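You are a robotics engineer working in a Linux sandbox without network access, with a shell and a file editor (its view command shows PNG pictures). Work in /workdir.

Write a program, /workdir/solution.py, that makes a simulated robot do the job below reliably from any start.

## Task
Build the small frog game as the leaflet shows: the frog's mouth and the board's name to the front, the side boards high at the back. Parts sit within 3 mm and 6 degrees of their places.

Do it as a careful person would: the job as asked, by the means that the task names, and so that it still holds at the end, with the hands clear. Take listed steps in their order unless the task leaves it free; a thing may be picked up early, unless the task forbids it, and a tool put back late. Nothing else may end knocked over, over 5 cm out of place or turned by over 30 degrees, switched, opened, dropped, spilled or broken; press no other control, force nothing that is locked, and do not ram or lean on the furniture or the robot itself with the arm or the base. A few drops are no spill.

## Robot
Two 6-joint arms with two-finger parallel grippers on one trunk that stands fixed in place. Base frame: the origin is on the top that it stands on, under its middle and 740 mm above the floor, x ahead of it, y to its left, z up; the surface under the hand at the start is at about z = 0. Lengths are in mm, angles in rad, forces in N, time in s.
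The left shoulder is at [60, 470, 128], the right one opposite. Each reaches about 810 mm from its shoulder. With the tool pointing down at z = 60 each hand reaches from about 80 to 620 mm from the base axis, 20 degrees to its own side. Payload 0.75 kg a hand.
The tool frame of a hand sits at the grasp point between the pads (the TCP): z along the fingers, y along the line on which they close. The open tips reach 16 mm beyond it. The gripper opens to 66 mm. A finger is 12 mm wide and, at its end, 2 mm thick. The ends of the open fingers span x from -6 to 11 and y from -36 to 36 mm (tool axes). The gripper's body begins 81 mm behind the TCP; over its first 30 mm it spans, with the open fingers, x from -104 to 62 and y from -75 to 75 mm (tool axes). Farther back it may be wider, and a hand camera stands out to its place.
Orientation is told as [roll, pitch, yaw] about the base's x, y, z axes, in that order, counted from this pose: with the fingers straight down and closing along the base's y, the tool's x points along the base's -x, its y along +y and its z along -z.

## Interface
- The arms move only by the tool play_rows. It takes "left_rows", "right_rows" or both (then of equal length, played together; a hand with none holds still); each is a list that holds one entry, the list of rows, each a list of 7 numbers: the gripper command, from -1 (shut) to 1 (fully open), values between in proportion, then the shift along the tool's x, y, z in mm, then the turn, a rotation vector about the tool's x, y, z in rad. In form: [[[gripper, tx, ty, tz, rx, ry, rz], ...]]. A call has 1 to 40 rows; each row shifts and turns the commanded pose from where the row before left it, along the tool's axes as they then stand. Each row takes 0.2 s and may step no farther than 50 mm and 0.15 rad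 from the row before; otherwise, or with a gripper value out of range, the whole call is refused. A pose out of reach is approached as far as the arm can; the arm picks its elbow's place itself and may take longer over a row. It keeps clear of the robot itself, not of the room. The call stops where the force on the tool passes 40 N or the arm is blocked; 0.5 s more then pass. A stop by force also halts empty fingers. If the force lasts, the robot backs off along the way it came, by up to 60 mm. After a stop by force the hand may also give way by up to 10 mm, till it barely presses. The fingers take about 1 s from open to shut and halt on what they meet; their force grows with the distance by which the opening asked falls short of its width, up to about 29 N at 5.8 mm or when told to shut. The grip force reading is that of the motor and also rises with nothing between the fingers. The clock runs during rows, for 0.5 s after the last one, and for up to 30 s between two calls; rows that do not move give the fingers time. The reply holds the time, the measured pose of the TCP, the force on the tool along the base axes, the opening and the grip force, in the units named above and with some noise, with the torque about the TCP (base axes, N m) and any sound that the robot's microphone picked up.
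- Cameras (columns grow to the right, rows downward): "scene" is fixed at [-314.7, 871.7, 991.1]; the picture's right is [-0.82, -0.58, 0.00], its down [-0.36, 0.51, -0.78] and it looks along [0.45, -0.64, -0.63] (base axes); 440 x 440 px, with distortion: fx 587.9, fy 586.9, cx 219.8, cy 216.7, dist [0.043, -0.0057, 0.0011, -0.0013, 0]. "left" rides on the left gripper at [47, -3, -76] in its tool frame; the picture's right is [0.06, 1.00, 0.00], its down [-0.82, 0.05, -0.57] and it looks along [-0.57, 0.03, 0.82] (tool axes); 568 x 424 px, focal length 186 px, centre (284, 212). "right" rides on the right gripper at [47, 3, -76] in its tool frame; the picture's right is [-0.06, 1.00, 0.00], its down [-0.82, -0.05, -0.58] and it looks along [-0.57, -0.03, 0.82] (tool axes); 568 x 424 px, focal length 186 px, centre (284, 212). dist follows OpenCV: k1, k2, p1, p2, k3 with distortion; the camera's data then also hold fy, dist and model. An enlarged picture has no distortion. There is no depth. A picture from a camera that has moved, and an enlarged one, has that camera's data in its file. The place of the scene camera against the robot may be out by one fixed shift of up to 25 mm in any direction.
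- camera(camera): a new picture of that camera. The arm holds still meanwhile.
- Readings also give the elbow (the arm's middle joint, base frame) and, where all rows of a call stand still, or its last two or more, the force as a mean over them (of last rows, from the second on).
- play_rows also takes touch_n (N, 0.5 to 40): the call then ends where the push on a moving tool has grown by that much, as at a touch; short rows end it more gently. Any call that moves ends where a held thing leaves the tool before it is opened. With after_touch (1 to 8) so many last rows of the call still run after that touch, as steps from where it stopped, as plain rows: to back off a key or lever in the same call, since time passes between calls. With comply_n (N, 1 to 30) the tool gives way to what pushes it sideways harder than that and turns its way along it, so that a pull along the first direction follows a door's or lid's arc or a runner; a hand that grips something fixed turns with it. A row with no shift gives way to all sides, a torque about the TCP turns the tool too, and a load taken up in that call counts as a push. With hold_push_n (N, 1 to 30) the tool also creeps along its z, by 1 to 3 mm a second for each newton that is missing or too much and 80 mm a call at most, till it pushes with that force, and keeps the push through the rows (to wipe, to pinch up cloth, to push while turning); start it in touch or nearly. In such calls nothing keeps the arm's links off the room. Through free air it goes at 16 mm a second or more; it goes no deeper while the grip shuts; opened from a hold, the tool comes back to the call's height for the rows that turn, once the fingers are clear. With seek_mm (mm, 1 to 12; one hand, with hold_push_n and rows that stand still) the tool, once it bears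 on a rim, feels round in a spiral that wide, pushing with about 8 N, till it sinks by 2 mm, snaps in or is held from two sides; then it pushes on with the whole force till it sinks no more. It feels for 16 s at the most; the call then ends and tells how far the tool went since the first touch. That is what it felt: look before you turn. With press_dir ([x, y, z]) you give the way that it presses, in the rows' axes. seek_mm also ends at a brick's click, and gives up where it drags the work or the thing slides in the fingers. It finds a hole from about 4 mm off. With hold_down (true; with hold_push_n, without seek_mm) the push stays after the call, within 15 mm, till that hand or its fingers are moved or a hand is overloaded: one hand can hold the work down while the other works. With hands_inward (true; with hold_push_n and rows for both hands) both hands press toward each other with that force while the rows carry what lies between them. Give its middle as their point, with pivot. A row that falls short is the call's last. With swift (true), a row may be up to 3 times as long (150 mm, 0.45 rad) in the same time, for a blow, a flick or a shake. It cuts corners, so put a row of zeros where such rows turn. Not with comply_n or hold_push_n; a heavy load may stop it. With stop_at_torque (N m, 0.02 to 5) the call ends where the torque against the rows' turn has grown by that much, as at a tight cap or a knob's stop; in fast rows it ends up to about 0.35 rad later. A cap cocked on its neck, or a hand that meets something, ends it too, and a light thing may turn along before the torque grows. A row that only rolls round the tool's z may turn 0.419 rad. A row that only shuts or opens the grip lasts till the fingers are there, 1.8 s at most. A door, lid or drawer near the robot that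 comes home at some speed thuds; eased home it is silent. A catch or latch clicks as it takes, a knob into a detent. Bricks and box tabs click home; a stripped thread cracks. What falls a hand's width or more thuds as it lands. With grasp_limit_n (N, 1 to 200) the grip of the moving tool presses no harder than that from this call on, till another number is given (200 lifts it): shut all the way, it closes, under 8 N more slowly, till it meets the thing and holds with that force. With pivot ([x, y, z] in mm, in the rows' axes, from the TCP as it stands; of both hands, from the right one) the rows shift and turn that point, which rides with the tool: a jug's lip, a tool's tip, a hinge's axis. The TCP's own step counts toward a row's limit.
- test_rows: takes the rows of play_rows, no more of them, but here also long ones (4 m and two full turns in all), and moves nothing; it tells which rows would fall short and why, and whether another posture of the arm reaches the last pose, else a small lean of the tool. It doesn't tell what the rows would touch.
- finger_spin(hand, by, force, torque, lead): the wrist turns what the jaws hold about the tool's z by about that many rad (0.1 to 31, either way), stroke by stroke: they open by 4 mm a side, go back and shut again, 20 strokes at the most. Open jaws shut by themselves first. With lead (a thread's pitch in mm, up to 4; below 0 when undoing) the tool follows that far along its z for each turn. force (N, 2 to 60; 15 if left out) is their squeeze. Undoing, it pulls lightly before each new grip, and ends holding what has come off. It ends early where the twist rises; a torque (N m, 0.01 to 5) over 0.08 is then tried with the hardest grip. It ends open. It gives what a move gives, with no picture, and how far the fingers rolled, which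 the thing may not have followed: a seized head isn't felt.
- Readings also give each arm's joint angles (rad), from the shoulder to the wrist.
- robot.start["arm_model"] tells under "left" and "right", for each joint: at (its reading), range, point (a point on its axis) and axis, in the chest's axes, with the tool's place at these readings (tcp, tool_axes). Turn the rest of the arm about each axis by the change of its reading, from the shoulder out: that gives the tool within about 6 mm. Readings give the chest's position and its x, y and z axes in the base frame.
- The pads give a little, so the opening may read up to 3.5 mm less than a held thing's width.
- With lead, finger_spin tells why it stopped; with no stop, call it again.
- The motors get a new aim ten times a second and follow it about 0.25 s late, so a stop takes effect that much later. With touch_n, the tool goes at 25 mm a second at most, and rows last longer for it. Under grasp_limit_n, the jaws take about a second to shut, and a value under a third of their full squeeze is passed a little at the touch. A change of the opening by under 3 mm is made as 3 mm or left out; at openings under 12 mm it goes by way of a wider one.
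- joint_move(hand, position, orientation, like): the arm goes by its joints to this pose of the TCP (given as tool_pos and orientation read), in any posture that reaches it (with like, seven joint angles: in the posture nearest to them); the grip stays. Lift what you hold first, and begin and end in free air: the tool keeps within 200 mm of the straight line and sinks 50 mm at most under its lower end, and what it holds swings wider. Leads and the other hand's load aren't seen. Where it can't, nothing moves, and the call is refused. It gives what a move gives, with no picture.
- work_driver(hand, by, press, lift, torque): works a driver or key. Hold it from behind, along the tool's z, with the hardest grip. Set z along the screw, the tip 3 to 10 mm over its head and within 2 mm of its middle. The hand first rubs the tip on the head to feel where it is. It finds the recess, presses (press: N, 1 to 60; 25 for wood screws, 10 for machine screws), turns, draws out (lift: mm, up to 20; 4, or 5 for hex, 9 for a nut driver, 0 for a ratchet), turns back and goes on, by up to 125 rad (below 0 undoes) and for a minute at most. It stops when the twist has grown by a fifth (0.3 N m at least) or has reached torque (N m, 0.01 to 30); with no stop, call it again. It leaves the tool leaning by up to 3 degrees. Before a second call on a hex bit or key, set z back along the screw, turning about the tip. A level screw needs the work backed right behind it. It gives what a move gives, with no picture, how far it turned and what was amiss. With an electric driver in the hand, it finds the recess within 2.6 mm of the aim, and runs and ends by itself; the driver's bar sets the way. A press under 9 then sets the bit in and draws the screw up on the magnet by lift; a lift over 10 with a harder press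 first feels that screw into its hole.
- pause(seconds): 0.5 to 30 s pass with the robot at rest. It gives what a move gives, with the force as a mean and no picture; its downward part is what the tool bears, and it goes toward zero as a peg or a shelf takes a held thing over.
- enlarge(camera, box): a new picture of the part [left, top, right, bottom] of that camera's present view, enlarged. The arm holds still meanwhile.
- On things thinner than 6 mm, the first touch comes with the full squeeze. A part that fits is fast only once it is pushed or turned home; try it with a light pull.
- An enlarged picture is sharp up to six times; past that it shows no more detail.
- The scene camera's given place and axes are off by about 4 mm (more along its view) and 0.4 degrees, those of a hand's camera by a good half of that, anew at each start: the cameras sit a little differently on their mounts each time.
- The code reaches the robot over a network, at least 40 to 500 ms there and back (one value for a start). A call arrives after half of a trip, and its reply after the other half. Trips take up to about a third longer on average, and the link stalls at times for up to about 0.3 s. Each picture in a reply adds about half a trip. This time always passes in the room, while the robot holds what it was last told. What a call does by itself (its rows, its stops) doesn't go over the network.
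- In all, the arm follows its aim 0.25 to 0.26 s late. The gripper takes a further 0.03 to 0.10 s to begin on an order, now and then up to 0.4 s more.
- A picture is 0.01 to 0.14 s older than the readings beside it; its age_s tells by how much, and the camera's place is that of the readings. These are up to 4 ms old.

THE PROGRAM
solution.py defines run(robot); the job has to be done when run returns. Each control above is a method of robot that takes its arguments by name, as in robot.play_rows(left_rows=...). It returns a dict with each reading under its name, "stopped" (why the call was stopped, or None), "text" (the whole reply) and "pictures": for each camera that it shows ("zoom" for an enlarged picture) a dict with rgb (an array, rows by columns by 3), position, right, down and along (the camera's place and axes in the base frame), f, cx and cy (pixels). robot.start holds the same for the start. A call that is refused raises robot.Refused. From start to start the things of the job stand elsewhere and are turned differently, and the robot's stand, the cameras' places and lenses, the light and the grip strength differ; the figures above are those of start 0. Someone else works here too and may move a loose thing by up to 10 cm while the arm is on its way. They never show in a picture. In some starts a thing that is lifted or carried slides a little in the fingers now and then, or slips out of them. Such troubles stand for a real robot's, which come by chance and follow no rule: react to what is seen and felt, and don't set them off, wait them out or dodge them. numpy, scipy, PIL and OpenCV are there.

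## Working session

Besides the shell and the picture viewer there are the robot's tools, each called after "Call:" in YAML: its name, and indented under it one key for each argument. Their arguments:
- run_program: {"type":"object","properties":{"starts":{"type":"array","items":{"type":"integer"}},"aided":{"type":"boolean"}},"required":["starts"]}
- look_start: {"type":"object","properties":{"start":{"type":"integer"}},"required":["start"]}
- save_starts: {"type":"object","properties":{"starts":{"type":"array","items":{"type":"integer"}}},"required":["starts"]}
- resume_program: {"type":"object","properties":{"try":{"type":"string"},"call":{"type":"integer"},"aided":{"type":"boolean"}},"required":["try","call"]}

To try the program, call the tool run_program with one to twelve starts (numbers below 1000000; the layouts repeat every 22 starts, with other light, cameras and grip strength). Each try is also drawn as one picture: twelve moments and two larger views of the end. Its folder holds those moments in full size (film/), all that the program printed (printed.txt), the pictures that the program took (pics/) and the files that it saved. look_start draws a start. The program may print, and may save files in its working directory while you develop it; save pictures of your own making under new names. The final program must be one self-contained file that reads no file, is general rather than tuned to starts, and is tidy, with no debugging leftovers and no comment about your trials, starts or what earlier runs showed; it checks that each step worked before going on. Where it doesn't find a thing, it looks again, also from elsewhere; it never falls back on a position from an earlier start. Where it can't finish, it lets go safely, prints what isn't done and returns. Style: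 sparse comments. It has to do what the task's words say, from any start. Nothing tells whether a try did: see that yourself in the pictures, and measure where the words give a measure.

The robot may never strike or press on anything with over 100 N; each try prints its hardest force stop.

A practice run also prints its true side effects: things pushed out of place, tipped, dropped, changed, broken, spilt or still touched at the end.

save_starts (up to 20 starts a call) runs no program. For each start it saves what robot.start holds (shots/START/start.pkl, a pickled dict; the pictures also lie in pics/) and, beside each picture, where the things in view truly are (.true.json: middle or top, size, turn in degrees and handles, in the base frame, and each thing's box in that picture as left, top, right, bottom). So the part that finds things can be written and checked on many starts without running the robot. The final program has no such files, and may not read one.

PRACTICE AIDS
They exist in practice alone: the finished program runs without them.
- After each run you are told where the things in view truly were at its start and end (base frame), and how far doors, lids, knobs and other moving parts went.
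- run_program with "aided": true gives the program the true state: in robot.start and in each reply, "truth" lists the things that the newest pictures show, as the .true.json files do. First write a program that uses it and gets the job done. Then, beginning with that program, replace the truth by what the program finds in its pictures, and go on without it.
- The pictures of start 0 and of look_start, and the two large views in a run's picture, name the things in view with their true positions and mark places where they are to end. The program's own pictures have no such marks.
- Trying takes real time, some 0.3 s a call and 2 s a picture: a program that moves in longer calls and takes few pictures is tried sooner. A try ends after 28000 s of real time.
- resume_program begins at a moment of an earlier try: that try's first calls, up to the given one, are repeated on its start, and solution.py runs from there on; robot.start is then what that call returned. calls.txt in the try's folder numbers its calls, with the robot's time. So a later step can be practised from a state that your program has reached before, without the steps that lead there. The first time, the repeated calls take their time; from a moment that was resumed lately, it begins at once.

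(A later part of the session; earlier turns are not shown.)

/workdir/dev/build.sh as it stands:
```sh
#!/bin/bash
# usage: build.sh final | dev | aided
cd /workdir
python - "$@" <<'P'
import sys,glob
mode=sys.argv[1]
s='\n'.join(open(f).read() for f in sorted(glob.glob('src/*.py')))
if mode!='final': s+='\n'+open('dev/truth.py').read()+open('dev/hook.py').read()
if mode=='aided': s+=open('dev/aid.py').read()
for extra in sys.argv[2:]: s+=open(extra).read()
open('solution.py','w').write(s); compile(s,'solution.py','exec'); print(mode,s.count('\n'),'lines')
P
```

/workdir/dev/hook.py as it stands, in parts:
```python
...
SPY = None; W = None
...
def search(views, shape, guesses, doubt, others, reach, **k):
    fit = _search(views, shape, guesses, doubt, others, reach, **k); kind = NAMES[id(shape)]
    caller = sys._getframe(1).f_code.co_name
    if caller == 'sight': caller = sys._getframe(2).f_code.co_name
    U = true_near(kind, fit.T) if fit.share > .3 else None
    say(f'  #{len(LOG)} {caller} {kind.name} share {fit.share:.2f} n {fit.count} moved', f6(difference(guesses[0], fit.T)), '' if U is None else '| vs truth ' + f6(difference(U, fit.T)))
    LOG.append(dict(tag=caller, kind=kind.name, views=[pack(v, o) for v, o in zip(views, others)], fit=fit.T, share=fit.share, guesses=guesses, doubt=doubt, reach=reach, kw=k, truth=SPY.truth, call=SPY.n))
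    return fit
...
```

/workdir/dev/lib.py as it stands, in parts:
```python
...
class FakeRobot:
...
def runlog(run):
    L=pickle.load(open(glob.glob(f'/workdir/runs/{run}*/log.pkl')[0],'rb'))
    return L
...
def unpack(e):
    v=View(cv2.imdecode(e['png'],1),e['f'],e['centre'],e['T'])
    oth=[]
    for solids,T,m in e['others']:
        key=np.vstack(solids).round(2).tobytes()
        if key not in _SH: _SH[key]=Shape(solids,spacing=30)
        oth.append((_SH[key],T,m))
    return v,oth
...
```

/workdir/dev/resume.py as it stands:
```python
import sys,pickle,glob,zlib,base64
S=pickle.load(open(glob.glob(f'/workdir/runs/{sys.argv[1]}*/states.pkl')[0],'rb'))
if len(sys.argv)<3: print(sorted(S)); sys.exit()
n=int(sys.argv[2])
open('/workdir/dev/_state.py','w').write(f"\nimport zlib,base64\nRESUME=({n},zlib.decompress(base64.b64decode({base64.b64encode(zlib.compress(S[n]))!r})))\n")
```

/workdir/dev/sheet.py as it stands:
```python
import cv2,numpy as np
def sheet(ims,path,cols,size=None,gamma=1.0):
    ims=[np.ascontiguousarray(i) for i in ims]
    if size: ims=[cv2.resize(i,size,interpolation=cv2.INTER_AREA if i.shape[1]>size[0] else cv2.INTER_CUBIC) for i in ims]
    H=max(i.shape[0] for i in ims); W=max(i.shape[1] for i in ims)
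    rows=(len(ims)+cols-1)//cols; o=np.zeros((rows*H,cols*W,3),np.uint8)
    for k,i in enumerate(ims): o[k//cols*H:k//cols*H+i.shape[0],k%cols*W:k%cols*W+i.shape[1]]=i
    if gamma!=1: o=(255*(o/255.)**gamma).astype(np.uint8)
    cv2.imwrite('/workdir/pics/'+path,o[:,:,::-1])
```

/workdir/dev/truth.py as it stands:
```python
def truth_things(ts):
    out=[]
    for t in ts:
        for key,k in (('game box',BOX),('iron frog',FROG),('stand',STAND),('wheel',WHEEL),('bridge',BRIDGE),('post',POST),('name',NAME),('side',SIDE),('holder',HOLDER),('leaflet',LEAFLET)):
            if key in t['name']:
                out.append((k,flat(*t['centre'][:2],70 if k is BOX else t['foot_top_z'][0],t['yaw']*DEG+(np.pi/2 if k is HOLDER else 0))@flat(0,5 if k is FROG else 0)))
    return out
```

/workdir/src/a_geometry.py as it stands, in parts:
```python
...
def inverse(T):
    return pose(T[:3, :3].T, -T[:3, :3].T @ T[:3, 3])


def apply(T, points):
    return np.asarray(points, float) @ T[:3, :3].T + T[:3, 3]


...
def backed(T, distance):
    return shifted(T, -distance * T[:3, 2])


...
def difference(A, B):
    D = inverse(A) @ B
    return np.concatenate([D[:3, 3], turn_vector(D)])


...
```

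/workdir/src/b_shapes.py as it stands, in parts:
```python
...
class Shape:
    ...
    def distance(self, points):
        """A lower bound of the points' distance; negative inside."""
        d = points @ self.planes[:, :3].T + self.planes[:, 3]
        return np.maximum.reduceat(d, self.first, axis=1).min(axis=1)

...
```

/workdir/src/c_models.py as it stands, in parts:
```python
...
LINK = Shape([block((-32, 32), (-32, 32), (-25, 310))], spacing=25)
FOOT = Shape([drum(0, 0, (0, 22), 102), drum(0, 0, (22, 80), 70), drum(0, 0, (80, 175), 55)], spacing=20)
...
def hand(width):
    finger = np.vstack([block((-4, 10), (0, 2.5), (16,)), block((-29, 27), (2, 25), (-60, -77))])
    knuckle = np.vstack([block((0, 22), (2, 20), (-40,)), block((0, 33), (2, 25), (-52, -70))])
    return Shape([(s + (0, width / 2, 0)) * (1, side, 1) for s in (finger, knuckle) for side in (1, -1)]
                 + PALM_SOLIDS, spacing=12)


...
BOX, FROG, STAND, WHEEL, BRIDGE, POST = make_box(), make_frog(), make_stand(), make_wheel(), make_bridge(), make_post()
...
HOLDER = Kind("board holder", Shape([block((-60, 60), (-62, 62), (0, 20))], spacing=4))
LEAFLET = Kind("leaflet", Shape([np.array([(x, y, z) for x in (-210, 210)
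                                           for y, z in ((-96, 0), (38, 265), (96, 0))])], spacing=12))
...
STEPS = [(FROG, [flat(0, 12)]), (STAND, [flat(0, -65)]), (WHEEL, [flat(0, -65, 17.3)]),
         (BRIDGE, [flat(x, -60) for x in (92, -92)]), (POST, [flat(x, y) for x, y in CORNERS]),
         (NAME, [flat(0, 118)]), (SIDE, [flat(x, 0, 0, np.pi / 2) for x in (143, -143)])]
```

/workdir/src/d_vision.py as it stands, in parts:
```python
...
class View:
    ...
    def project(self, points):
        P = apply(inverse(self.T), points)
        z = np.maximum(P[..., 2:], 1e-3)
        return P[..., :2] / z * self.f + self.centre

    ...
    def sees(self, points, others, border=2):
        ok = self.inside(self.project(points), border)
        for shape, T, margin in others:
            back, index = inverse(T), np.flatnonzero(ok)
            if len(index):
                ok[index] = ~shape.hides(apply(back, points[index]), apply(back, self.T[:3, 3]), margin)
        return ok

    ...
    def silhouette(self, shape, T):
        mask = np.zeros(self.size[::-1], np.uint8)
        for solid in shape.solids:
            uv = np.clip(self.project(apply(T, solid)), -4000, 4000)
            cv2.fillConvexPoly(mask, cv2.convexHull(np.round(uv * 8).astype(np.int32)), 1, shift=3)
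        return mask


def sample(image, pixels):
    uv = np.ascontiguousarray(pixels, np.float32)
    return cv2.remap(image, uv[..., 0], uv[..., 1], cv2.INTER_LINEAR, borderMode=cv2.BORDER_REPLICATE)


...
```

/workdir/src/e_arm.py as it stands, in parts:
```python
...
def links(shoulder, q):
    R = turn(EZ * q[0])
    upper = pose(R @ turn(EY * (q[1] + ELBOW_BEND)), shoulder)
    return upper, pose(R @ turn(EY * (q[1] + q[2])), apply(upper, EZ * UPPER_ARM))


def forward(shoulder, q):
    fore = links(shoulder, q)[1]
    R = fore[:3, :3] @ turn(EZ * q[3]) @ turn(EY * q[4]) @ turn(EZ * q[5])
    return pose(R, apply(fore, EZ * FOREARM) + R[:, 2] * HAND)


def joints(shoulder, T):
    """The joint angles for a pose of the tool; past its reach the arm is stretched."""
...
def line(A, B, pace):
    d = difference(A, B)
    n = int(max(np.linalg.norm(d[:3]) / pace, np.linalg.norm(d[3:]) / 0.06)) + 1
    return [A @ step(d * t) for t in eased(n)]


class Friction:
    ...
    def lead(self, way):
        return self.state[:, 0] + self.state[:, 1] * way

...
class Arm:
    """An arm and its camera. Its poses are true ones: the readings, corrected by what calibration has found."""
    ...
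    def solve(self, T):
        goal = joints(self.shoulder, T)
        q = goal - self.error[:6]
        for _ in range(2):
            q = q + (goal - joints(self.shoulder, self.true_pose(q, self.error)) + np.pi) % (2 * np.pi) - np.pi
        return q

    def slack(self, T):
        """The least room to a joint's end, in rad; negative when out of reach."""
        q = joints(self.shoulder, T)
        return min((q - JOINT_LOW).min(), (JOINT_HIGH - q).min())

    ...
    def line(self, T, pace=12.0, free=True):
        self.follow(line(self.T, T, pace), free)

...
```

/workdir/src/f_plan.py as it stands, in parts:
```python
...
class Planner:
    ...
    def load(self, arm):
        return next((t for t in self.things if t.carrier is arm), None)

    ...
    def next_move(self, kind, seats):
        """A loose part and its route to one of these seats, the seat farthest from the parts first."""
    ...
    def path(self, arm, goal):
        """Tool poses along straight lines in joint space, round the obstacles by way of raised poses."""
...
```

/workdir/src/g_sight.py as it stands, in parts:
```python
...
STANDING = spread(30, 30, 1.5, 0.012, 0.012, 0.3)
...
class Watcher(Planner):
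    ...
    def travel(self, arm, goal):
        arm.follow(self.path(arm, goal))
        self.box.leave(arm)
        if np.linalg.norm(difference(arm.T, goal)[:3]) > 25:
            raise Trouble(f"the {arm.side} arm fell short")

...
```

View /workdir/pics/a.png

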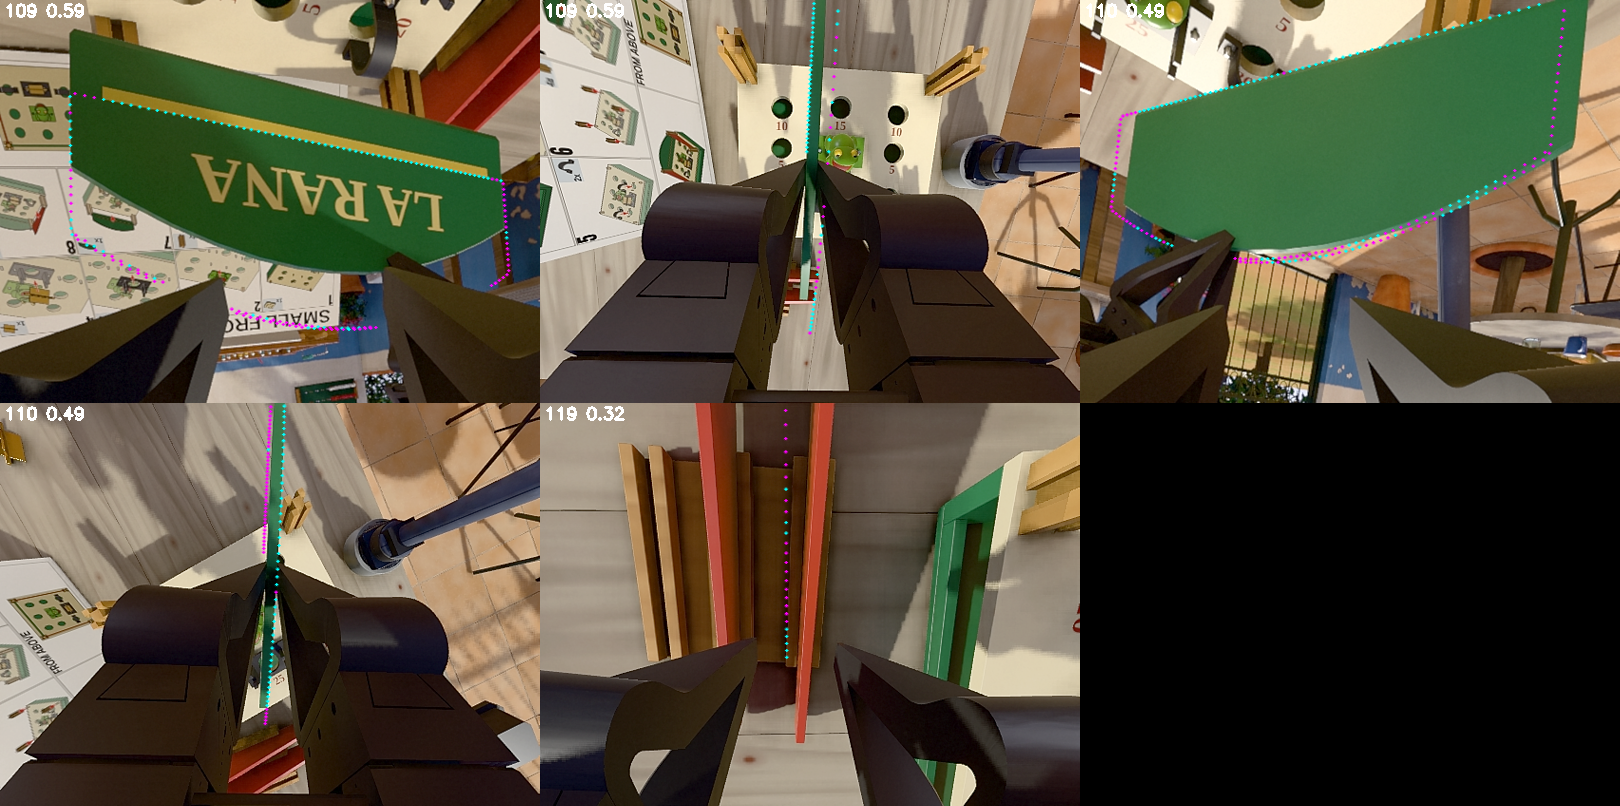

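```bash
cd /workdir && cat > dev/x_short.py <<'P'

def rows_of(arm, commands):
    rows, last = [], arm.command
    for T in commands:
        d = difference(last, T); rows.append([1.0, *map(float, d)]); last = T
    return rows
def main(W):
    arm = W.arms[1]
    route, part = W.next_move(WHEEL, STEPS[2][1])
    T = part.T @ route.grasp.T
    np.set_printoptions(precision=2)
    for name, P in (('pre', backed(T, 70)), ('near', backed(T, 30)), ('at', T)):
        q = arm.solve(P); C = forward(arm.shoulder, q + arm.friction.lead(0))
        r = SPY.test_rows(right_rows=[rows_of(arm, [C])])
        print(name, P[:3, 3], 'q', q, {k: v for k, v in r.items() if k != 'truth'})
    arm.opening = route.grasp.opening
    try: W.travel(arm, backed(T, 70))
    except Trouble as e: print(e)
    print('q', arm.q, 'cmd', joints(arm.shoulder, arm.command), SPY.last['right_joint angles'], SPY.last['text'][:600])
    if arm.slack(T) > .5:
      for P in (backed(T, 30), T):
        arm.line(P); print('q', arm.q, 'cmd', joints(arm.shoulder, arm.command), SPY.last['right_joint angles'], SPY.last['text'][:300])
    print([ (j) for j in SPY.start['arm_model']['right']['range']])
P
python dev/resume.py 017_start2 130 && dev/build.sh aided dev/_state.py dev/x_short.py
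```

```text
aided 1529 lines
```

Call:
resume_program:
  try: "017_start2"
  call: 130
  aided: true

```text
start 2: the program ran to its end; ended at 277 s after 4 calls; force stops 0; side effects: none; picture: runs/018_start2/film.png
truly, at the start (base frame, mm): frog game box middle [347.0, 50.0, 44.0], turned -91.0 degrees; grooved corner post middle [451.0, -190.0, 35.0], turned -124.0 degrees; grooved corner post middle [107.0, -227.0, 35.0], turned 47.0 degrees; grooved corner post middle [295.0, -276.0, 35.0], turned 41.0 degrees; grooved corner post middle [451.0, -267.0, 35.0], turned 22.0 degrees; green name board middle [299.0, 413.0, 60.0], turned -15.0 degrees; red side board middle [287.0, 366.0, 40.0], turned -15.0 degrees; red side board middle [275.0, 320.0, 40.0], turned -15.0 degrees; green iron frog middle [292.0, -178.0, 30.0], turned -77.0 degrees; black mill stand middle [334.0, -423.0, 22.0], turned 5.0 degrees; brass paddle wheel middle [172.0, -361.0, 15.0], turned 105.0 degrees; black iron bridge middle [386.0, -309.0, 19.0], turned -142.0 degrees; black iron bridge middle [142.0, -66.0, 19.0], turned 114.0 degrees; wooden board holder middle [287.0, 366.0, 10.0], turned -105.0 degrees; frog game leaflet middle [652.0, 120.0, 133.0], turned -87.0 degrees
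truly, at the end (base frame, mm): frog game box middle [347.0, 50.0, 44.0], turned -91.0 degrees; grooved corner post middle [107.0, -227.0, 35.0], turned 47.0 degrees; grooved corner post middle [295.0, -276.0, 35.0], turned 41.0 degrees; grooved corner post middle [451.0, -267.0, 35.0], turned 22.0 degrees; green name board middle [299.0, 413.0, 60.0], turned -15.0 degrees; red side board middle [287.0, 366.0, 40.0], turned -15.0 degrees; red side board middle [275.0, 320.0, 40.0], turned -15.0 degrees; green iron frog middle [356.0, 50.0, 100.0], turned -90.0 degrees; black mill stand middle [283.0, 51.0, 92.0], turned -91.0 degrees; brass paddle wheel middle [172.0, -361.0, 15.0], turned 105.0 degrees; black iron bridge middle [386.0, -309.0, 19.0], turned -142.0 degrees; black iron bridge middle [142.0, -66.0, 19.0], turned 114.0 degrees; wooden board holder middle [287.0, 366.0, 10.0], turned -105.0 degrees
pre [ 167.94 -345.83   90.26] q [ 1.05 -0.41  2.48 -0.14  1.28  2.45] {'stopped': None, 'text': 'right hand would fall short: row 1 (row 1: joint 6 at its end (1 is at the shoulder); short by 154.0 mm and 0.75 rad; another posture of the arm reaches the last pose)', 'right hand would fall short': 'row 1 (row 1: joint 6 at its end (1 is at the shoulder); short by 154.0 mm and 0.75 rad; another posture of the arm reaches the last pose)', 'pictures': {}}
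near [ 170.62 -355.83   51.62] q [ 1.01 -0.34  2.58 -0.16  1.11  2.45] {'stopped': None, 'text': 'right hand would fall short: row 1 (row 1: joint 6 at its end (1 is at the shoulder); short by 162.0 mm and 0.75 rad; another posture of the arm reaches the last pose)', 'right hand would fall short': 'row 1 (row 1: joint 6 at its end (1 is at the shoulder); short by 162.0 mm and 0.75 rad; another posture of the arm reaches the last pose)', 'pictures': {}}
at [ 172.62 -363.33   22.65] q [ 0.98 -0.27  2.64 -0.19  0.96  2.46] {'stopped': None, 'text': 'right hand would fall short: row 1 (row 1: joint 6 at its end (1 is at the shoulder); short by 168.0 mm and 0.75 rad; another posture of the arm reaches the last pose)', 'right hand would fall short': 'row 1 (row 1: joint 6 at its end (1 is at the shoulder); short by 168.0 mm and 0.75 rad; another posture of the arm reaches the last pose)', 'pictures': {}}
q [ 1.04 -0.45  2.48 -0.14  1.29  2.44] cmd [ 1.04 -0.45  2.49 -0.14  1.26  2.45] [1.045, -0.449, 0.0, 2.475, -0.136, 1.286, 2.442] time: 276.5
left_tool_pos: [284.4, 480.1, 273.0]
left_orientation: [0.073, -0.005, -0.011]
left_wrist_force: [0.8, 1.5, -0.4]
left_torque: [-0.01, -0.04, -0.03]
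left_grip_width: 66.1
left_finger_force: 0.1
left_joint angles: [0.021, -0.436, 0.0, 1.85, -0.075, 1.724, -0.003]
left_elbow: [-13.1, 471.1, 425.1]
right_tool_pos: [162.5, -345.2, 96.9]
right_orientation: [-0.019, -0.213, -1.346]
right_wrist_force: [1.4, 1.8, 0.9]
right_torque: [-0.03, 0.0, 0.02]
right_grip_width: 51.5
right_finger_force: 0.2
right_joint angles: [1.045, -0.449, 0.0, 2.475, -0.136, 1.286, 2.442]
right_elbow: [22.2, -536
[[-3.05433, 3.05433], [-1.81514, 1.22173], [0.0, 0.0], [0.03491, 3.10669], [-3.05433, 3.05433], [-1.8326, 2.19911], [-3.05433, 3.05433]]
calls 134 pics 0 real 5 cpu 1
```

```bash
cd /workdir && cat > dev/x_short.py <<'P'

def rows_of(arm, commands):
    rows, last = [], arm.command
    for T in commands:
        d = difference(last, T); rows.append([1.0, *map(float, d)]); last = T
    return rows
def main(W):
    arm = W.arms[1]
    route, part = W.next_move(WHEEL, STEPS[2][1])
    T = part.T @ route.grasp.T
    np.set_printoptions(precision=2)
    arm.opening = route.grasp.opening
    try: W.travel(arm, backed(T, 70))
    except Trouble as e: print(e)
    print('q', arm.q, 'cmd', joints(arm.shoulder, arm.command), 'want', arm.solve(backed(T, 70)))
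    for name, P in (('near', backed(T, 30)), ('at', T)):
        q = arm.solve(P); C = forward(arm.shoulder, q + arm.friction.lead(0))
        r = SPY.test_rows(right_rows=[rows_of(arm, [C])])
        print(name, P[:3, 3], 'q', q, r['text'])
    q0 = arm.q; out = []
    for q1 in (-0.6, -0.3, 0, 0.3, 0.6):
      for q4 in (0.3, 0.6, 0.9, 1.2, 1.5, 1.8, 2.1):
        for q5 in (0, 1.57, 2.9):
            way = [np.array([q0[0], -0.3, 1.9, 0, 1.3, q0[5]])] + [np.array([q0[0], -0.3, 1.9, 0, 1.3, (q0[5] + q5) / 2]), np.array([q0[0], q1, 1.6, 0, q4, q5])]
            qs = np.arange(1.7, 3.05, .05)
            r = SPY.test_rows(right_rows=[rows_of(arm, [forward(arm.shoulder, q) for q in way] + [forward(arm.shoulder, [q0[0], q1, e, 0, q4, q5]) for e in qs])])
            out.append((q1, q4, q5, r['text']))
    pickle.dump(out, open('reach.pkl', 'wb'))
    for P in (backed(T, 30), T):
        arm.line(P); print('q', arm.q, 'cmd', joints(arm.shoulder, arm.command), SPY.last['right_wrist_force'], SPY.last['text'][-200:])
P
dev/build.sh aided dev/_state.py dev/x_short.py
```

```text
aided 1536 lines
```

Call:
resume_program:
  try: "017_start2"
  call: 130
  aided: true

```text
start 2: the program ran to its end; ended at 285 s after 110 calls; force stops 0; side effects: none; picture: runs/019_start2/film.png
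truly, at the start (base frame, mm): frog game box middle [347.0, 50.0, 44.0], turned -91.0 degrees; grooved corner post middle [451.0, -190.0, 35.0], turned -124.0 degrees; grooved corner post middle [107.0, -227.0, 35.0], turned 47.0 degrees; grooved corner post middle [295.0, -276.0, 35.0], turned 41.0 degrees; grooved corner post middle [451.0, -267.0, 35.0], turned 22.0 degrees; green name board middle [299.0, 413.0, 60.0], turned -15.0 degrees; red side board middle [287.0, 366.0, 40.0], turned -15.0 degrees; red side board middle [275.0, 320.0, 40.0], turned -15.0 degrees; green iron frog middle [292.0, -178.0, 30.0], turned -77.0 degrees; black mill stand middle [334.0, -423.0, 22.0], turned 5.0 degrees; brass paddle wheel middle [172.0, -361.0, 15.0], turned 105.0 degrees; black iron bridge middle [386.0, -309.0, 19.0], turned -142.0 degrees; black iron bridge middle [142.0, -66.0, 19.0], turned 114.0 degrees; wooden board holder middle [287.0, 366.0, 10.0], turned -105.0 degrees; frog game leaflet middle [652.0, 120.0, 133.0], turned -87.0 degrees
truly, at the end (base frame, mm): frog game box middle [347.0, 50.0, 44.0], turned -91.0 degrees; grooved corner post middle [451.0, -190.0, 35.0], turned -124.0 degrees; grooved corner post middle [107.0, -227.0, 35.0], turned 47.0 degrees; grooved corner post middle [295.0, -276.0, 35.0], turned 41.0 degrees; grooved corner post middle [451.0, -267.0, 35.0], turned 22.0 degrees; green name board middle [299.0, 413.0, 60.0], turned -15.0 degrees; red side board middle [287.0, 366.0, 40.0], turned -15.0 degrees; red side board middle [275.0, 320.0, 40.0], turned -15.0 degrees; green iron frog middle [356.0, 50.0, 100.0], turned -90.0 degrees; black mill stand middle [283.0, 51.0, 92.0], turned -91.0 degrees; brass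 paddle wheel middle [172.0, -361.0, 15.0], turned 105.0 degrees; black iron bridge middle [386.0, -309.0, 19.0], turned -142.0 degrees; black iron bridge middle [142.0, -66.0, 19.0], turned 114.0 degrees; wooden board holder middle [287.0, 366.0, 10.0], turned -105.0 degrees
q [ 1.05 -0.45  2.47 -0.14  1.29  2.44] cmd [ 1.04 -0.45  2.49 -0.14  1.26  2.45] want [ 1.05 -0.41  2.48 -0.14  1.28  2.45]
near [ 170.62 -355.83   51.62] q [ 1.01 -0.34  2.58 -0.16  1.11  2.45] every row is in reach
at [ 172.62 -363.33   22.65] q [ 0.98 -0.26  2.64 -0.19  0.97  2.46] right hand would fall short: row 1 (row 1: the arm would meet the robot's body; short by 28.0 mm and 0.017 rad; no clear posture reaches the last pose from here; it does with the tool turned by [-0.052, 0.244, -0.07] rad about the base axes)
q [ 1.02 -0.35  2.58 -0.16  1.12  2.45] cmd [ 1.01 -0.32  2.59 -0.17  1.08  2.47] [-0.1, 0.7, 0.9] ot's body; short by 3.0 mm and 0.0 rad)
right joints allow a turn about the tool's z of: [0.524, 0.0]
chest position: [-0.1, 0.2, 128.1]
chest axes: [[1.0, 0.0, 0.0], [0.0, 1.0, 0.0], [0.0, 0.0, 1.0]]
q [ 1.02 -0.35  2.58 -0.16  1.12  2.45] cmd [ 0.98 -0.24  2.66 -0.2   0.93  2.48] [-0.2, 0.8, 0.2] t's body; short by 10.0 mm and 0.0 rad)
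right joints allow a turn about the tool's z of: [0.524, 0.0]
chest position: [-0.1, 0.2, 128.1]
chest axes: [[1.0, 0.0, 0.0], [0.0, 1.0, 0.0], [0.0, 0.0, 1.0]]
calls 240 pics 0 real 28 cpu 2
```

```bash
cd /workdir && python - <<'P'
import sys,re; sys.path.insert(0,'dev')
from lib import *
O=pickle.load(open('runs/019_start2/reach.pkl','rb'))
a=Arm(FakeRobot(2),'right'); sh=a.shoulder; qs=np.arange(1.7,3.05,.05)
print(sh)
from collections import Counter
for q1,q4,q5,t in O:
    m=re.search(r'row (\d+): ([^;]*);',t)
    if not m: print(q1,q4,q5,'ok'); continue
    i=int(m[1])-4
    if i<0: print(q1,q4,q5,t[:150]); continue
    q=[1.05,q1,qs[i]-.025,0,q4,q5]; T=forward(sh,q); up,fo=links(sh,q)
    H=hand(52); P=apply(T,H.skin)
    if q5!=2.9 or 1: print(q1,q4,q5,m[2][-14:],'e %.2f'%qs[i],'tcp r %.0f z %.0f'%(np.hypot(*(T[:2,3]-sh[:2])),T[2,3]),'foot %.0f'%FOOT.distance(P-[*sh[:2],0]).min(),'upper %.0f'%LINK.distance(apply(inverse(up),P)).min(), 'minr %.0f'%np.hypot(*(P[:,:2]-sh[:2]).T).min())
q=np.array([1.02,-0.35,2.58,-0.16,1.12,2.45]);T=forward(sh,q); up,fo=links(sh,q);P=apply(T,H.skin)
print('case',FOOT.distance(P-[*sh[:2],0]).min(),LINK.distance(apply(inverse(up),P)).min(),np.hypot(*(P[:,:2]-sh[:2]).T).min())
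P
```

```text
[  59.9 -469.8  128.1]
-0.6 0.3 0 e robot's body e 2.90 tcp r 216 z 47 foot 32 upper 56 minr 64
-0.6 0.3 1.57 e robot's body e 2.90 tcp r 216 z 47 foot 25 upper 42 minr 64
-0.6 0.3 2.9 e robot's body e 2.85 tcp r 233 z 64 foot 2 upper 12 minr 53
-0.6 0.6 0 e robot's body e 2.90 tcp r 161 z 22 foot 10 upper 33 minr 68
-0.6 0.6 1.57 e robot's body e 2.85 tcp r 180 z 37 foot 17 upper 31 minr 74
-0.6 0.6 2.9 e robot's body e 2.80 tcp r 198 z 52 foot -15 upper 7 minr 36
-0.6 0.9 0 e robot's body e 2.80 tcp r 140 z 40 foot 17 upper 28 minr 70
-0.6 0.9 1.57 e robot's body e 2.75 tcp r 158 z 53 foot 17 upper 34 minr 71
-0.6 0.9 2.9 e robot's body e 2.80 tcp r 140 z 40 foot -35 upper -17 minr 13
-0.6 1.2 0 e robot's body e 2.70 tcp r 116 z 66 foot 10 upper 36 minr 63
-0.6 1.2 1.57 e robot's body e 2.65 tcp r 133 z 79 foot 11 upper 40 minr 65
-0.6 1.2 2.9 e robot's body e 2.70 tcp r 116 z 66 foot -2 upper -1 minr 12
-0.6 1.5 0 e robot's body e 2.60 tcp r 90 z 103 foot 11 upper 31 minr 56
-0.6 1.5 1.57 e robot's body e 2.60 tcp r 90 z 103 foot 6 upper 16 minr 45
-0.6 1.5 2.9 e robot's body e 2.60 tcp r 90 z 103 foot 13 upper 19 minr 11
-0.6 1.8 0 e robot's body e 2.55 tcp r 51 z 139 foot -10 upper 0 minr 42
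-0.6 1.8 1.57 e robot's body e 2.55 tcp r 51 z 139 foot -33 upper -10 minr 19
-0.6 1.8 2.9 e robot's body e 2.55 tcp r 51 z 139 foot -11 upper -0 minr 6
-0.6 2.1 0 e robot's body e 2.45 tcp r 29 z 192 foot 3 upper 1 minr 28
-0.6 2.1 1.57 e robot's body e 2.50 tcp r 18 z 185 foot -22 upper -17 minr 9
-0.6 2.1 2.9 e robot's body e 2.45 tcp r 29 z 192 foot -6 upper 1 minr 14
-0.3 0.3 0 e robot's body e 2.85 tcp r 204 z -2 foot 32 upper 75 minr 100
-0.3 0.3 1.57 e robot's body e 2.80 tcp r 225 z 10 foot 33 upper 78 minr 111
-0.3 0.3 2.9 e robot's body e 2.75 tcp r 246 z 23 foot 22 upper 45 minr 80
-0.3 0.6 0 e robot's body e 2.75 tcp r 189 z 8 foot 47 upper 78 minr 114
-0.3 0.6 1.57 e robot's body e 2.75 tcp r 189 z 8 foot 33 upper 67 minr 101
-0.3 0.6 2.9 e robot's body e 2.75 tcp r 189 z 8 foot 4 upper 24 minr 55
-0.3 0.9 0 e robot's body e 2.75 tcp r 129 z 10 foot 16 upper 45 minr 81
-0.3 0.9 1.57 e robot's body e 2.70 tcp r 150 z 18 foot 18 upper 51 minr 86
-0.3 0.9 2.9 e robot's body e 2.75 tcp r 129 z 10 foot -20 upper -2 minr 31
-0.3 1.2 0 e robot's body e 2.60 tcp r 131 z 49 foot 18 upper 66 minr 97
-0.3 1.2 1.57 e robot's body e 2.55 tcp r 150 z 58 foot 28 upper 70 minr 100
-0.3 1.2 2.9 e robot's body e 2.65 tcp r 112 z 42 foot -3 upper 12 minr 39
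-0.3 1.5 0 e robot's body e 2.50 tcp r 114 z 90 foot 28 upper 59 minr 99
-0.3 1.5 1.57 e robot's body e 2.55 tcp r 96 z 83 foot 4 upper 27 minr 64
-0.3 1.5 2.9 e robot's body e 2.50 tcp r 114 z 90 foot 34 upper 40 minr 61
-0.3 1.8 0 e robot's body e 2.55 tcp r 52 z 123 foot -10 upper 0 minr 42
-0.3 1.8 1.57 e robot's body e 2.55 tcp r 52 z 123 foot -30 upper -10 minr 22
-0.3 1.8 2.9 e robot's body e 2.55 tcp r 52 z 123 foot -11 upper -0 minr 41
-0.3 2.1 0 e robot's body e 2.45 tcp r 47 z 181 foot -5 upper 1 minr 38
-0.3 2.1 1.57 e robot's body e 2.45 tcp r 47 z 181 foot -7 upper -5 minr 20
-0.3 2.1 2.9 e robot's body e 2.45 tcp r 47 z 181 foot -7 upper 1 minr 37
0 0.3 0 e robot's body e 2.80 tcp r 180 z -51 foot 14 upper 87 minr 110
0 0.3 1.57 e robot's body e 2.75 tcp r 204 z -45 foot 21 upper 96 minr 117
0 0.3 2.9 e robot's body e 2.65 tcp r 251 z -28 foot 20 upper 78 minr 105
0 0.6 0 e robot's body e 2.70 tcp r 168 z -38 foot 27 upper 95 minr 115
0 0.6 1.57 e robot's body e 2.65 tcp r 191 z -32 foot 29 upper 99 minr 123
0 0.6 2.9 e robot's body e 2.60 tcp r 214 z -25 foot 34 upper 68 minr 100
0 0.9 0 e robot's body e 2.65 tcp r 133 z -18 foot 21 upper 79 minr 104
0 0.9 1.57 e robot's body e 2.60 tcp r 155 z -14 foot 27 upper 84 minr 110
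0 0.9 2.9 e robot's body e 2.70 tcp r 111 z -21 foot -7 upper 14 minr 44
0 1.2 0 e robot's body e 2.55 tcp r 123 z 17 foot 7 upper 81 minr 109
0 1.2 1.57 e robot's body e 2.50 tcp r 143 z 20 foot 15 upper 84 minr 111
0 1.2 2.9 e robot's body e 2.60 tcp r 102 z 14 foot -7 upper 25 minr 65
0 1.5 0 e robot's body e 2.40 tcp r 134 z 64 foot 27 upper 95 minr 119
0 1.5 1.57 e robot's body e 2.40 tcp r 134 z 64 foot 36 upper 79 minr 102
0 1.5 2.9 e robot's body e 2.45 tcp r 116 z 60 foot 17 upper 50 minr 100
0 1.8 0 e robot's body e 2.45 tcp r 80 z 108 foot 13 upper 32 minr 67
0 1.8 1.57 e robot's body e 2.35 tcp r 112 z 112 foot 31 upper 49 minr 83
0 1.8 2.9 e robot's body e 2.45 tcp r 80 z 108 foot 7 upper 31 minr 66
0 2.1 0 e robot's body e 2.45 tcp r 60 z 165 foot -3 upper 1 minr 50
0 2.1 1.57 e robot's body e 2.45 tcp r 60 z 165 foot -2 upper -5 minr 39
0 2.1 2.9 e robot's body e 2.45 tcp r 60 z 165 foot -3 upper 1 minr 49
0.3 0.3 0 e robot's body e 2.85 tcp r 95 z -95 foot -10 upper 75 minr 56
0.3 0.3 1.57 e robot's body e 2.85 tcp r 95 z -95 foot -12 upper 60 minr 45
0.3 0.3 2.9 e robot's body e 2.60 tcp r 218 z -92 foot 9 upper 94 minr 104
0.3 0.6 0 e robot's body e 2.70 tcp r 111 z -80 foot -3 upper 95 minr 87
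0.3 0.6 1.57 e robot's body e 2.60 tcp r 159 z -81 foot 15 upper 115 minr 114
0.3 0.6 2.9 e robot's body e 2.55 tcp r 183 z -80 foot 19 upper 82 minr 97
0.3 0.9 0 e robot's body e 2.60 tcp r 106 z -53 foot 12 upper 95 minr 93
0.3 0.9 1.57 e robot's body e 2.55 tcp r 129 z -55 foot 13 upper 100 minr 96
0.3 0.9 2.9 e robot's body e 2.50 tcp r 151 z -55 foot 34 upper 75 minr 99
0.3 1.2 0 e robot's body e 2.55 tcp r 85 z -15 foot -8 upper 81 minr 71
0.3 1.2 1.57 e robot's body e 2.45 tcp r 126 z -19 foot 5 upper 99 minr 94
0.3 1.2 2.9 e robot's body e 2.55 tcp r 85 z -15 foot -9 upper 38 minr 70
0.3 1.5 0 e robot's body e 2.35 tcp r 127 z 26 foot 10 upper 110 minr 112
0.3 1.5 1.57 e robot's body e 2.30 tcp r 146 z 25 foot 20 upper 110 minr 116
0.3 1.5 2.9 e robot's body e 2.40 tcp r 109 z 27 foot -2 upper 60 minr 93
0.3 1.8 0 e robot's body e 2.25 tcp r 134 z 77 foot 45 upper 92 minr 118
0.3 1.8 1.57 e robot's body e 2.30 tcp r 118 z 78 foot 24 upper 64 minr 94
0.3 1.8 2.9 e robot's body e 2.30 tcp r 118 z 78 foot 35 upper 73 minr 102
0.3 2.1 0 e robot's body e 2.45 tcp r 68 z 145 foot 4 upper 1 minr 58
0.3 2.1 1.57 e robot's body e 2.45 tcp r 68 z 145 foot -2 upper -5 minr 49
0.3 2.1 2.9 e robot's body e 2.45 tcp r 68 z 145 foot 3 upper 1 minr 56
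0.6 0.3 0 e robot's body e 2.85 tcp r 25 z -113 foot -8 upper 75 minr 16
0.6 0.3 1.57 e robot's body e 2.80 tcp r 48 z -122 foot -10 upper 78 minr 15
0.6 0.3 2.9 e robot's body e 2.75 tcp r 71 z -130 foot -27 upper 45 minr 12
0.6 0.6 0 e robot's body e 2.80 tcp r 1 z -84 foot -11 upper 60 minr 18
0.6 0.6 1.57 e robot's body e 2.75 tcp r 23 z -94 foot -16 upper 67 minr 6
0.6 0.6 2.9 e robot's body e 2.45 tcp r 161 z -133 foot 6 upper 110 minr 101
0.6 0.9 0 e robot's body e 2.60 tcp r 48 z -77 foot -6 upper 95 minr 39
0.6 0.9 1.57 e robot's body e 2.50 tcp r 91 z -92 foot -0 upper 116 minr 60
0.6 0.9 2.9 e robot's body e 2.45 tcp r 112 z -97 foot 20 upper 89 minr 97
0.6 1.2 0 e robot's body e 2.45 tcp r 77 z -49 foot 6 upper 110 minr 64
0.6 1.2 1.57 e robot's body e 2.45 tcp r 77 z -49 foot -4 upper 99 minr 49
0.6 1.2 2.9 e robot's body e 2.50 tcp r 57 z -42 foot -7 upper 51 minr 46
0.6 1.5 0 e robot's body e 2.40 tcp r 74 z -1 foot -10 upper 95 minr 62
0.6 1.5 1.57 e robot's body e 2.30 tcp r 109 z -13 foot -8 upper 110 minr 85
0.6 1.5 2.9 e robot's body e 2.40 tcp r 74 z -1 foot -9 upper 60 minr 61
0.6 1.8 0 e robot's body e 2.20 tcp r 128 z 35 foot 13 upper 107 minr 114
0.6 1.8 1.57 e robot's body e 2.20 tcp r 128 z 35 foot 20 upper 92 minr 108
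0.6 1.8 2.9 e robot's body e 2.20 tcp r 128 z 35 foot 14 upper 87 minr 114
0.6 2.1 0 e robot's body e 2.45 tcp r 70 z 124 foot 6 upper 1 minr 60
0.6 2.1 1.57 e robot's body e 2.20 tcp r 129 z 94 foot 37 upper 53 minr 109
0.6 2.1 2.9 e robot's body e 2.30 tcp r 105 z 105 foot 17 upper 39 minr 88
case 25.436579169486592 45.73807997254062 90.88529978403268
```

```bash
cd /workdir && cat > dev/x_short.py <<'P'

def main(W):
    arm = W.arms[1]
    route, part = W.next_move(WHEEL, STEPS[2][1])
    T = part.T @ route.grasp.T
    np.set_printoptions(precision=2)
    arm.opening = route.grasp.opening
    P = W.path(arm, backed(T, 70)); print(len(P), np.array([joints(arm.shoulder, p) for p in P[::3]]))
    try: W.travel(arm, backed(T, 70))
    except Trouble as e: print(e)
    print('q', arm.q, 'cmd', joints(arm.shoulder, arm.command), 'want', arm.solve(backed(T, 70)), SPY.last['right_joint angles'], SPY.last['right_wrist_force'], SPY.last['text'][-500:])
P
python dev/resume.py 017_start4 124 && dev/build.sh aided dev/_state.py dev/x_short.py
```

```text
aided 1517 lines
```

Call:
resume_program:
  try: "017_start4"
  call: 124
  aided: true

```text
start 4: the program ran to its end; ended at 252 s after 1 calls; force stops 0; side effects: none; picture: runs/020_start4/film.png
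truly, at the start (base frame, mm): frog game box middle [278.0, 29.0, 44.0], turned -176.0 degrees; grooved corner post middle [278.0, -348.0, 35.0], turned -50.0 degrees; grooved corner post middle [366.0, -203.0, 35.0], turned 77.0 degrees; grooved corner post middle [404.0, -451.0, 35.0], turned 139.0 degrees; grooved corner post middle [428.0, -170.0, 35.0], turned 176.0 degrees; green name board middle [392.0, 355.0, 60.0], turned -3.0 degrees; red side board middle [389.0, 307.0, 40.0], turned -3.0 degrees; red side board middle [386.0, 259.0, 40.0], turned -3.0 degrees; green iron frog middle [241.0, -248.0, 30.0], turned -115.0 degrees; black mill stand middle [378.0, -301.0, 22.0], turned -147.0 degrees; brass paddle wheel middle [531.0, -455.0, 15.0], turned -108.0 degrees; black iron bridge middle [275.0, -163.0, 19.0], turned -26.0 degrees; black iron bridge middle [215.0, -444.0, 19.0], turned -21.0 degrees; frog game leaflet middle [624.0, -29.0, 133.0], turned -79.0 degrees; wooden board holder middle [389.0, 307.0, 10.0], turned -93.0 degrees
truly, at the end (base frame, mm): frog game box middle [278.0, 29.0, 44.0], turned -176.0 degrees; grooved corner post middle [278.0, -348.0, 35.0], turned -50.0 degrees; grooved corner post middle [366.0, -203.0, 35.0], turned 77.0 degrees; grooved corner post middle [404.0, -451.0, 35.0], turned 139.0 degrees; grooved corner post middle [428.0, -170.0, 35.0], turned 176.0 degrees; green name board middle [392.0, 355.0, 60.0], turned -3.0 degrees; red side board middle [389.0, 307.0, 40.0], turned -3.0 degrees; red side board middle [386.0, 259.0, 40.0], turned -3.0 degrees; green iron frog middle [278.0, 21.0, 100.0], turned -176.0 degrees; black mill stand middle [273.0, 94.0, 92.0], turned -176.0 degrees; brass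 paddle wheel middle [531.0, -455.0, 15.0], turned -108.0 degrees; black iron bridge middle [275.0, -163.0, 19.0], turned -26.0 degrees; black iron bridge middle [215.0, -444.0, 19.0], turned -21.0 degrees; wooden board holder middle [389.0, 307.0, 10.0], turned -93.0 degrees; frog game leaflet middle [624.0, -29.0, 133.0], turned -79.0 degrees
23 [[ 1.16  0.58  0.91  0.12  1.38  2.67]
 [ 0.99  0.56  0.99  0.19  1.37  2.51]
 [ 0.75  0.53  1.1   0.28  1.35  2.29]
 [ 0.47  0.49  1.22  0.4   1.34  2.04]
 [ 0.19  0.45  1.35  0.51  1.32  1.78]
 [-0.06  0.42  1.46  0.61  1.31  1.55]
 [-0.26  0.39  1.55  0.7   1.29  1.36]
 [-0.35  0.41  1.61  0.75  1.25  1.24]]
the right arm fell short
q [-0.24  0.4   1.64  0.82  1.16  1.22] cmd [-0.35  0.42  1.66  0.8   1.14  1.21] want [-0.34  0.44  1.64  0.8   1.17  1.22] [-0.244, 0.403, 0.0, 1.641, 0.82, 1.155, 1.218] [3.5, 18.7, 12.8] 7.9, 470.2, 424.0]
right_tool_pos: [533.2, -450.3, 96.3]
right_orientation: [0.084, 0.735, -1.801]
right_wrist_force: [3.5, 18.7, 12.8]
right_torque: [-2.16, 0.38, -0.07]
right_grip_width: 51.8
right_finger_force: 0.1
right_joint angles: [-0.244, 0.403, 0.0, 1.641, 0.82, 1.155, 1.218]
right_elbow: [227.1, -512.1, 380.9]
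right joints allow a turn about the tool's z of: [1.745, -4.189]
chest position: [-0.0, -0.1, 127.9]
chest axes: [[1.0, 0.0, 0.0002], [0.0, 1.0, -0.0003], [-0.0002, 0.0003, 1.0]]
calls 125 pics 0 real 3 cpu 1
```

```bash
cd /workdir && for r in 017_start1 017_start4 016_start0; do tail -4 runs/$r/log.txt | sed 's/.*\] \[\[/[[/' ; done; python - <<'P'
import sys; sys.path.insert(0,'dev')
from lib import *
ims=[]
for r in ('017_start1','017_start2','017_start4'):
    L=runlog(r); n=0
    for e in L:
        if e['tag']=='tile' and n<4 and (e['side']=='right' and len(e['truth'])>=6 or (n==0 and e['side']=='left' and len(e['truth'])>=4)):
            ims.append(cv2.resize(unpack(e['views'][0])[0].rgb,None,fx=.7,fy=.7,interpolation=cv2.INTER_AREA)); n+=1
sheet(ims,'a.png',4)
P
```

```text
[[ -2.4 -45.9  58.1   4.2 -42.4  -7.6]
 [  3.4   9.5   5.6   2.1   2.1   3.7]]
[[ -1.6 -11.5  24.1   2.  -20.5  -1.1]
 [  5.7   6.8   5.1   2.    2.1   4.8]]
[[ -3.3 -19.1  46.   -5.5 -41.2 -11.7]
 [  4.8   8.6   6.7   2.3   2.4   5.4]]
[[  1.1 -14.5  25.1   1.  -23.4   6.8]
 [  4.2  10.7   7.8   2.4   1.7   4.7]]
[[-13.1 -13.4  31.    3.6 -29.  -20.9]
 [  4.2  10.6   5.8   1.7   2.1   4.2]]
[[  4.5 -10.5  56.3  -4.2 -57.5  28.1]
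 [  5.3  13.1   8.4   2.2   2.2   5.3]]
```

View /workdir/pics/a.png

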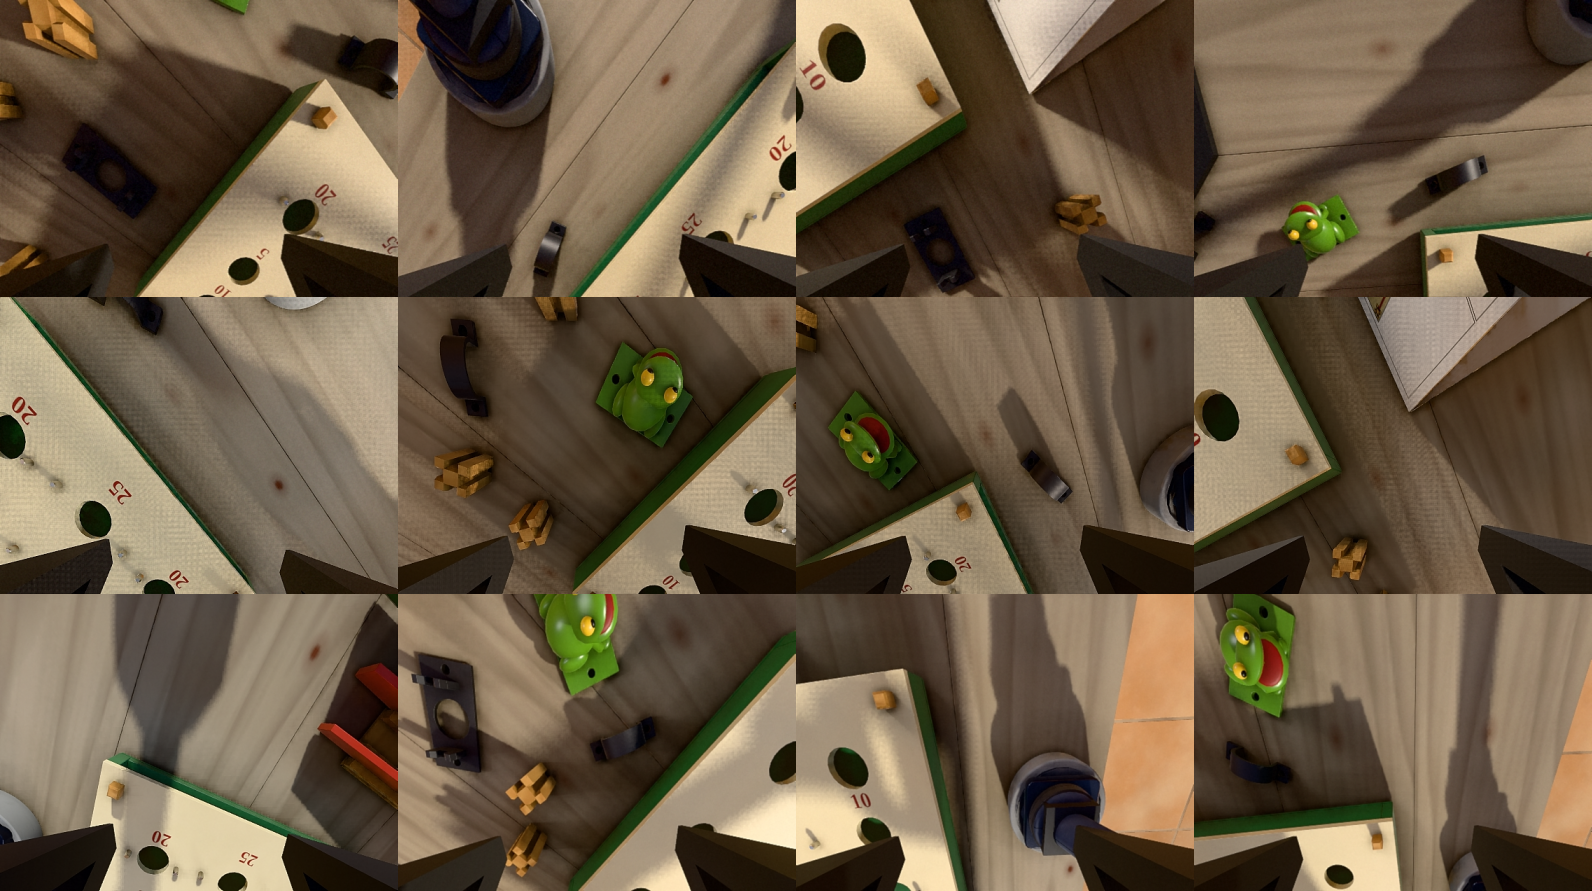

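```bash
cd /workdir && cat > dev/x_col.py <<'P'
import sys; sys.path.insert(0,'/workdir/dev')
from lib import *
from collections import defaultdict
D=defaultdict(list)
def lab(v):
    l=np.log(v.soft); return np.dstack([l.mean(2),l[...,0]-l[...,1],l[...,1]-l[...,2]])
for r in sys.argv[1:]:
    L=runlog(r); T0=None
    for e in L:
        if e['tag']!='tile': continue
        v,oth=unpack(e['views'][0]); C=lab(v)
        small=np.clip(C[::4,::4]*40+[0,128,128],0,255).astype(np.uint8); bg=(cv2.resize(cv2.medianBlur(small,41),tuple(v.size)).astype(np.float32)-[0,128,128])/40
        for k,T in truth_things(e['truth']):
            if k in (BOX,LEAFLET,HOLDER): continue
            if not v.sees(apply(T,[k.shape.middle]),oth,30)[0]: continue
            f=search([v],k.shape,[T],STANDING,[oth],18)
            if f.share<.6: continue
            m=cv2.erode(v.silhouette(k.shape,f.T),np.ones((3,3)))>0
            D[k.name].append(np.r_[np.median(C[m],0),np.median((C-bg)[m],0),f.share,f.count])
        G=np.array([(x,y,0.) for x in range(0,600,20) for y in range(-540,540,20)]); G=G[v.sees(G,oth)]
        if len(G)>20:
            uv=v.project(G)[None]; D['table'].append(np.r_[np.median(sample(C,uv)[0],0),np.median(sample((C-bg).astype(np.float32),uv)[0],0),0,0])
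for k,a in D.items():
    a=np.array(a); print(k,len(a)); print('   ',np.percentile(a,5,axis=0),'\n   ',np.percentile(a,50,axis=0),'\n   ',np.percentile(a,95,axis=0))
P
python dev/x_col.py 017_start1 017_start2 017_start4
```

```text
post 28
    [  4.03   0.34   0.63  -0.56   0.13   0.42   0.71 138.  ] 
    [  4.39   0.37   0.78  -0.11   0.18   0.52   0.83 290.  ] 
    [  4.85   0.44   0.94   0.34   0.26   0.68   0.93 401.6 ]
mill stand 11
    [  3.09   0.15  -0.21  -1.05  -0.02  -0.48   0.71 329.5 ] 
    [  3.38   0.25   0.01  -0.81   0.02  -0.19   0.83 477.  ] 
    [  3.95   0.3    0.07  -0.6    0.1   -0.13   0.86 499.  ]
table 72
    [ 4.14  0.09  0.14 -0.    0.01  0.01  0.    0.  ] 
    [4.67 0.15 0.2  0.02 0.01 0.01 0.   0.  ] 
    [4.94 0.24 0.31 0.06 0.02 0.02 0.   0.  ]
bridge 14
    [  3.26   0.13  -0.1   -1.11  -0.06  -0.37   0.69 138.6 ] 
    [  3.49   0.22  -0.    -0.91   0.03  -0.19   0.8  150.5 ] 
    [  3.87   0.3    0.06  -0.4    0.13  -0.15   0.96 248.4 ]
side board 13
    [ 3.36  0.72  0.32 -0.11  0.38 -0.07  0.74 83.8 ] 
    [  3.88   1.02   0.54   0.07   0.66   0.1    0.93 141.  ] 
    [  4.33   1.16   0.7    0.46   0.77   0.36   1.   174.  ]
frog 9
    [  3.77  -0.35   1.14  -0.27  -0.5    0.78   0.79 259.6 ] 
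    [  4.11  -0.32   1.26  -0.17  -0.46   0.88   0.85 359.  ] 
    [  4.35  -0.29   1.36  -0.06  -0.37   1.13   0.9  413.2 ]
name board 3
    [  3.9   -0.39   0.41  -0.04  -0.51   0.05   0.97 168.7 ] 
    [  4.62  -0.37   0.44   0.03  -0.48   0.06   0.99 175.  ] 
    [  4.64  -0.37   0.83   0.29  -0.44   0.42   1.   189.4 ]
paddle wheel 7
    [  3.87   0.34   1.32  -0.86   0.15   1.07   0.65 176.4 ] 
    [  3.95   0.39   1.42  -0.59   0.22   1.18   0.76 201.  ] 
    [  4.05   0.45   1.56  -0.38   0.26   1.37   0.83 257.8 ]
```

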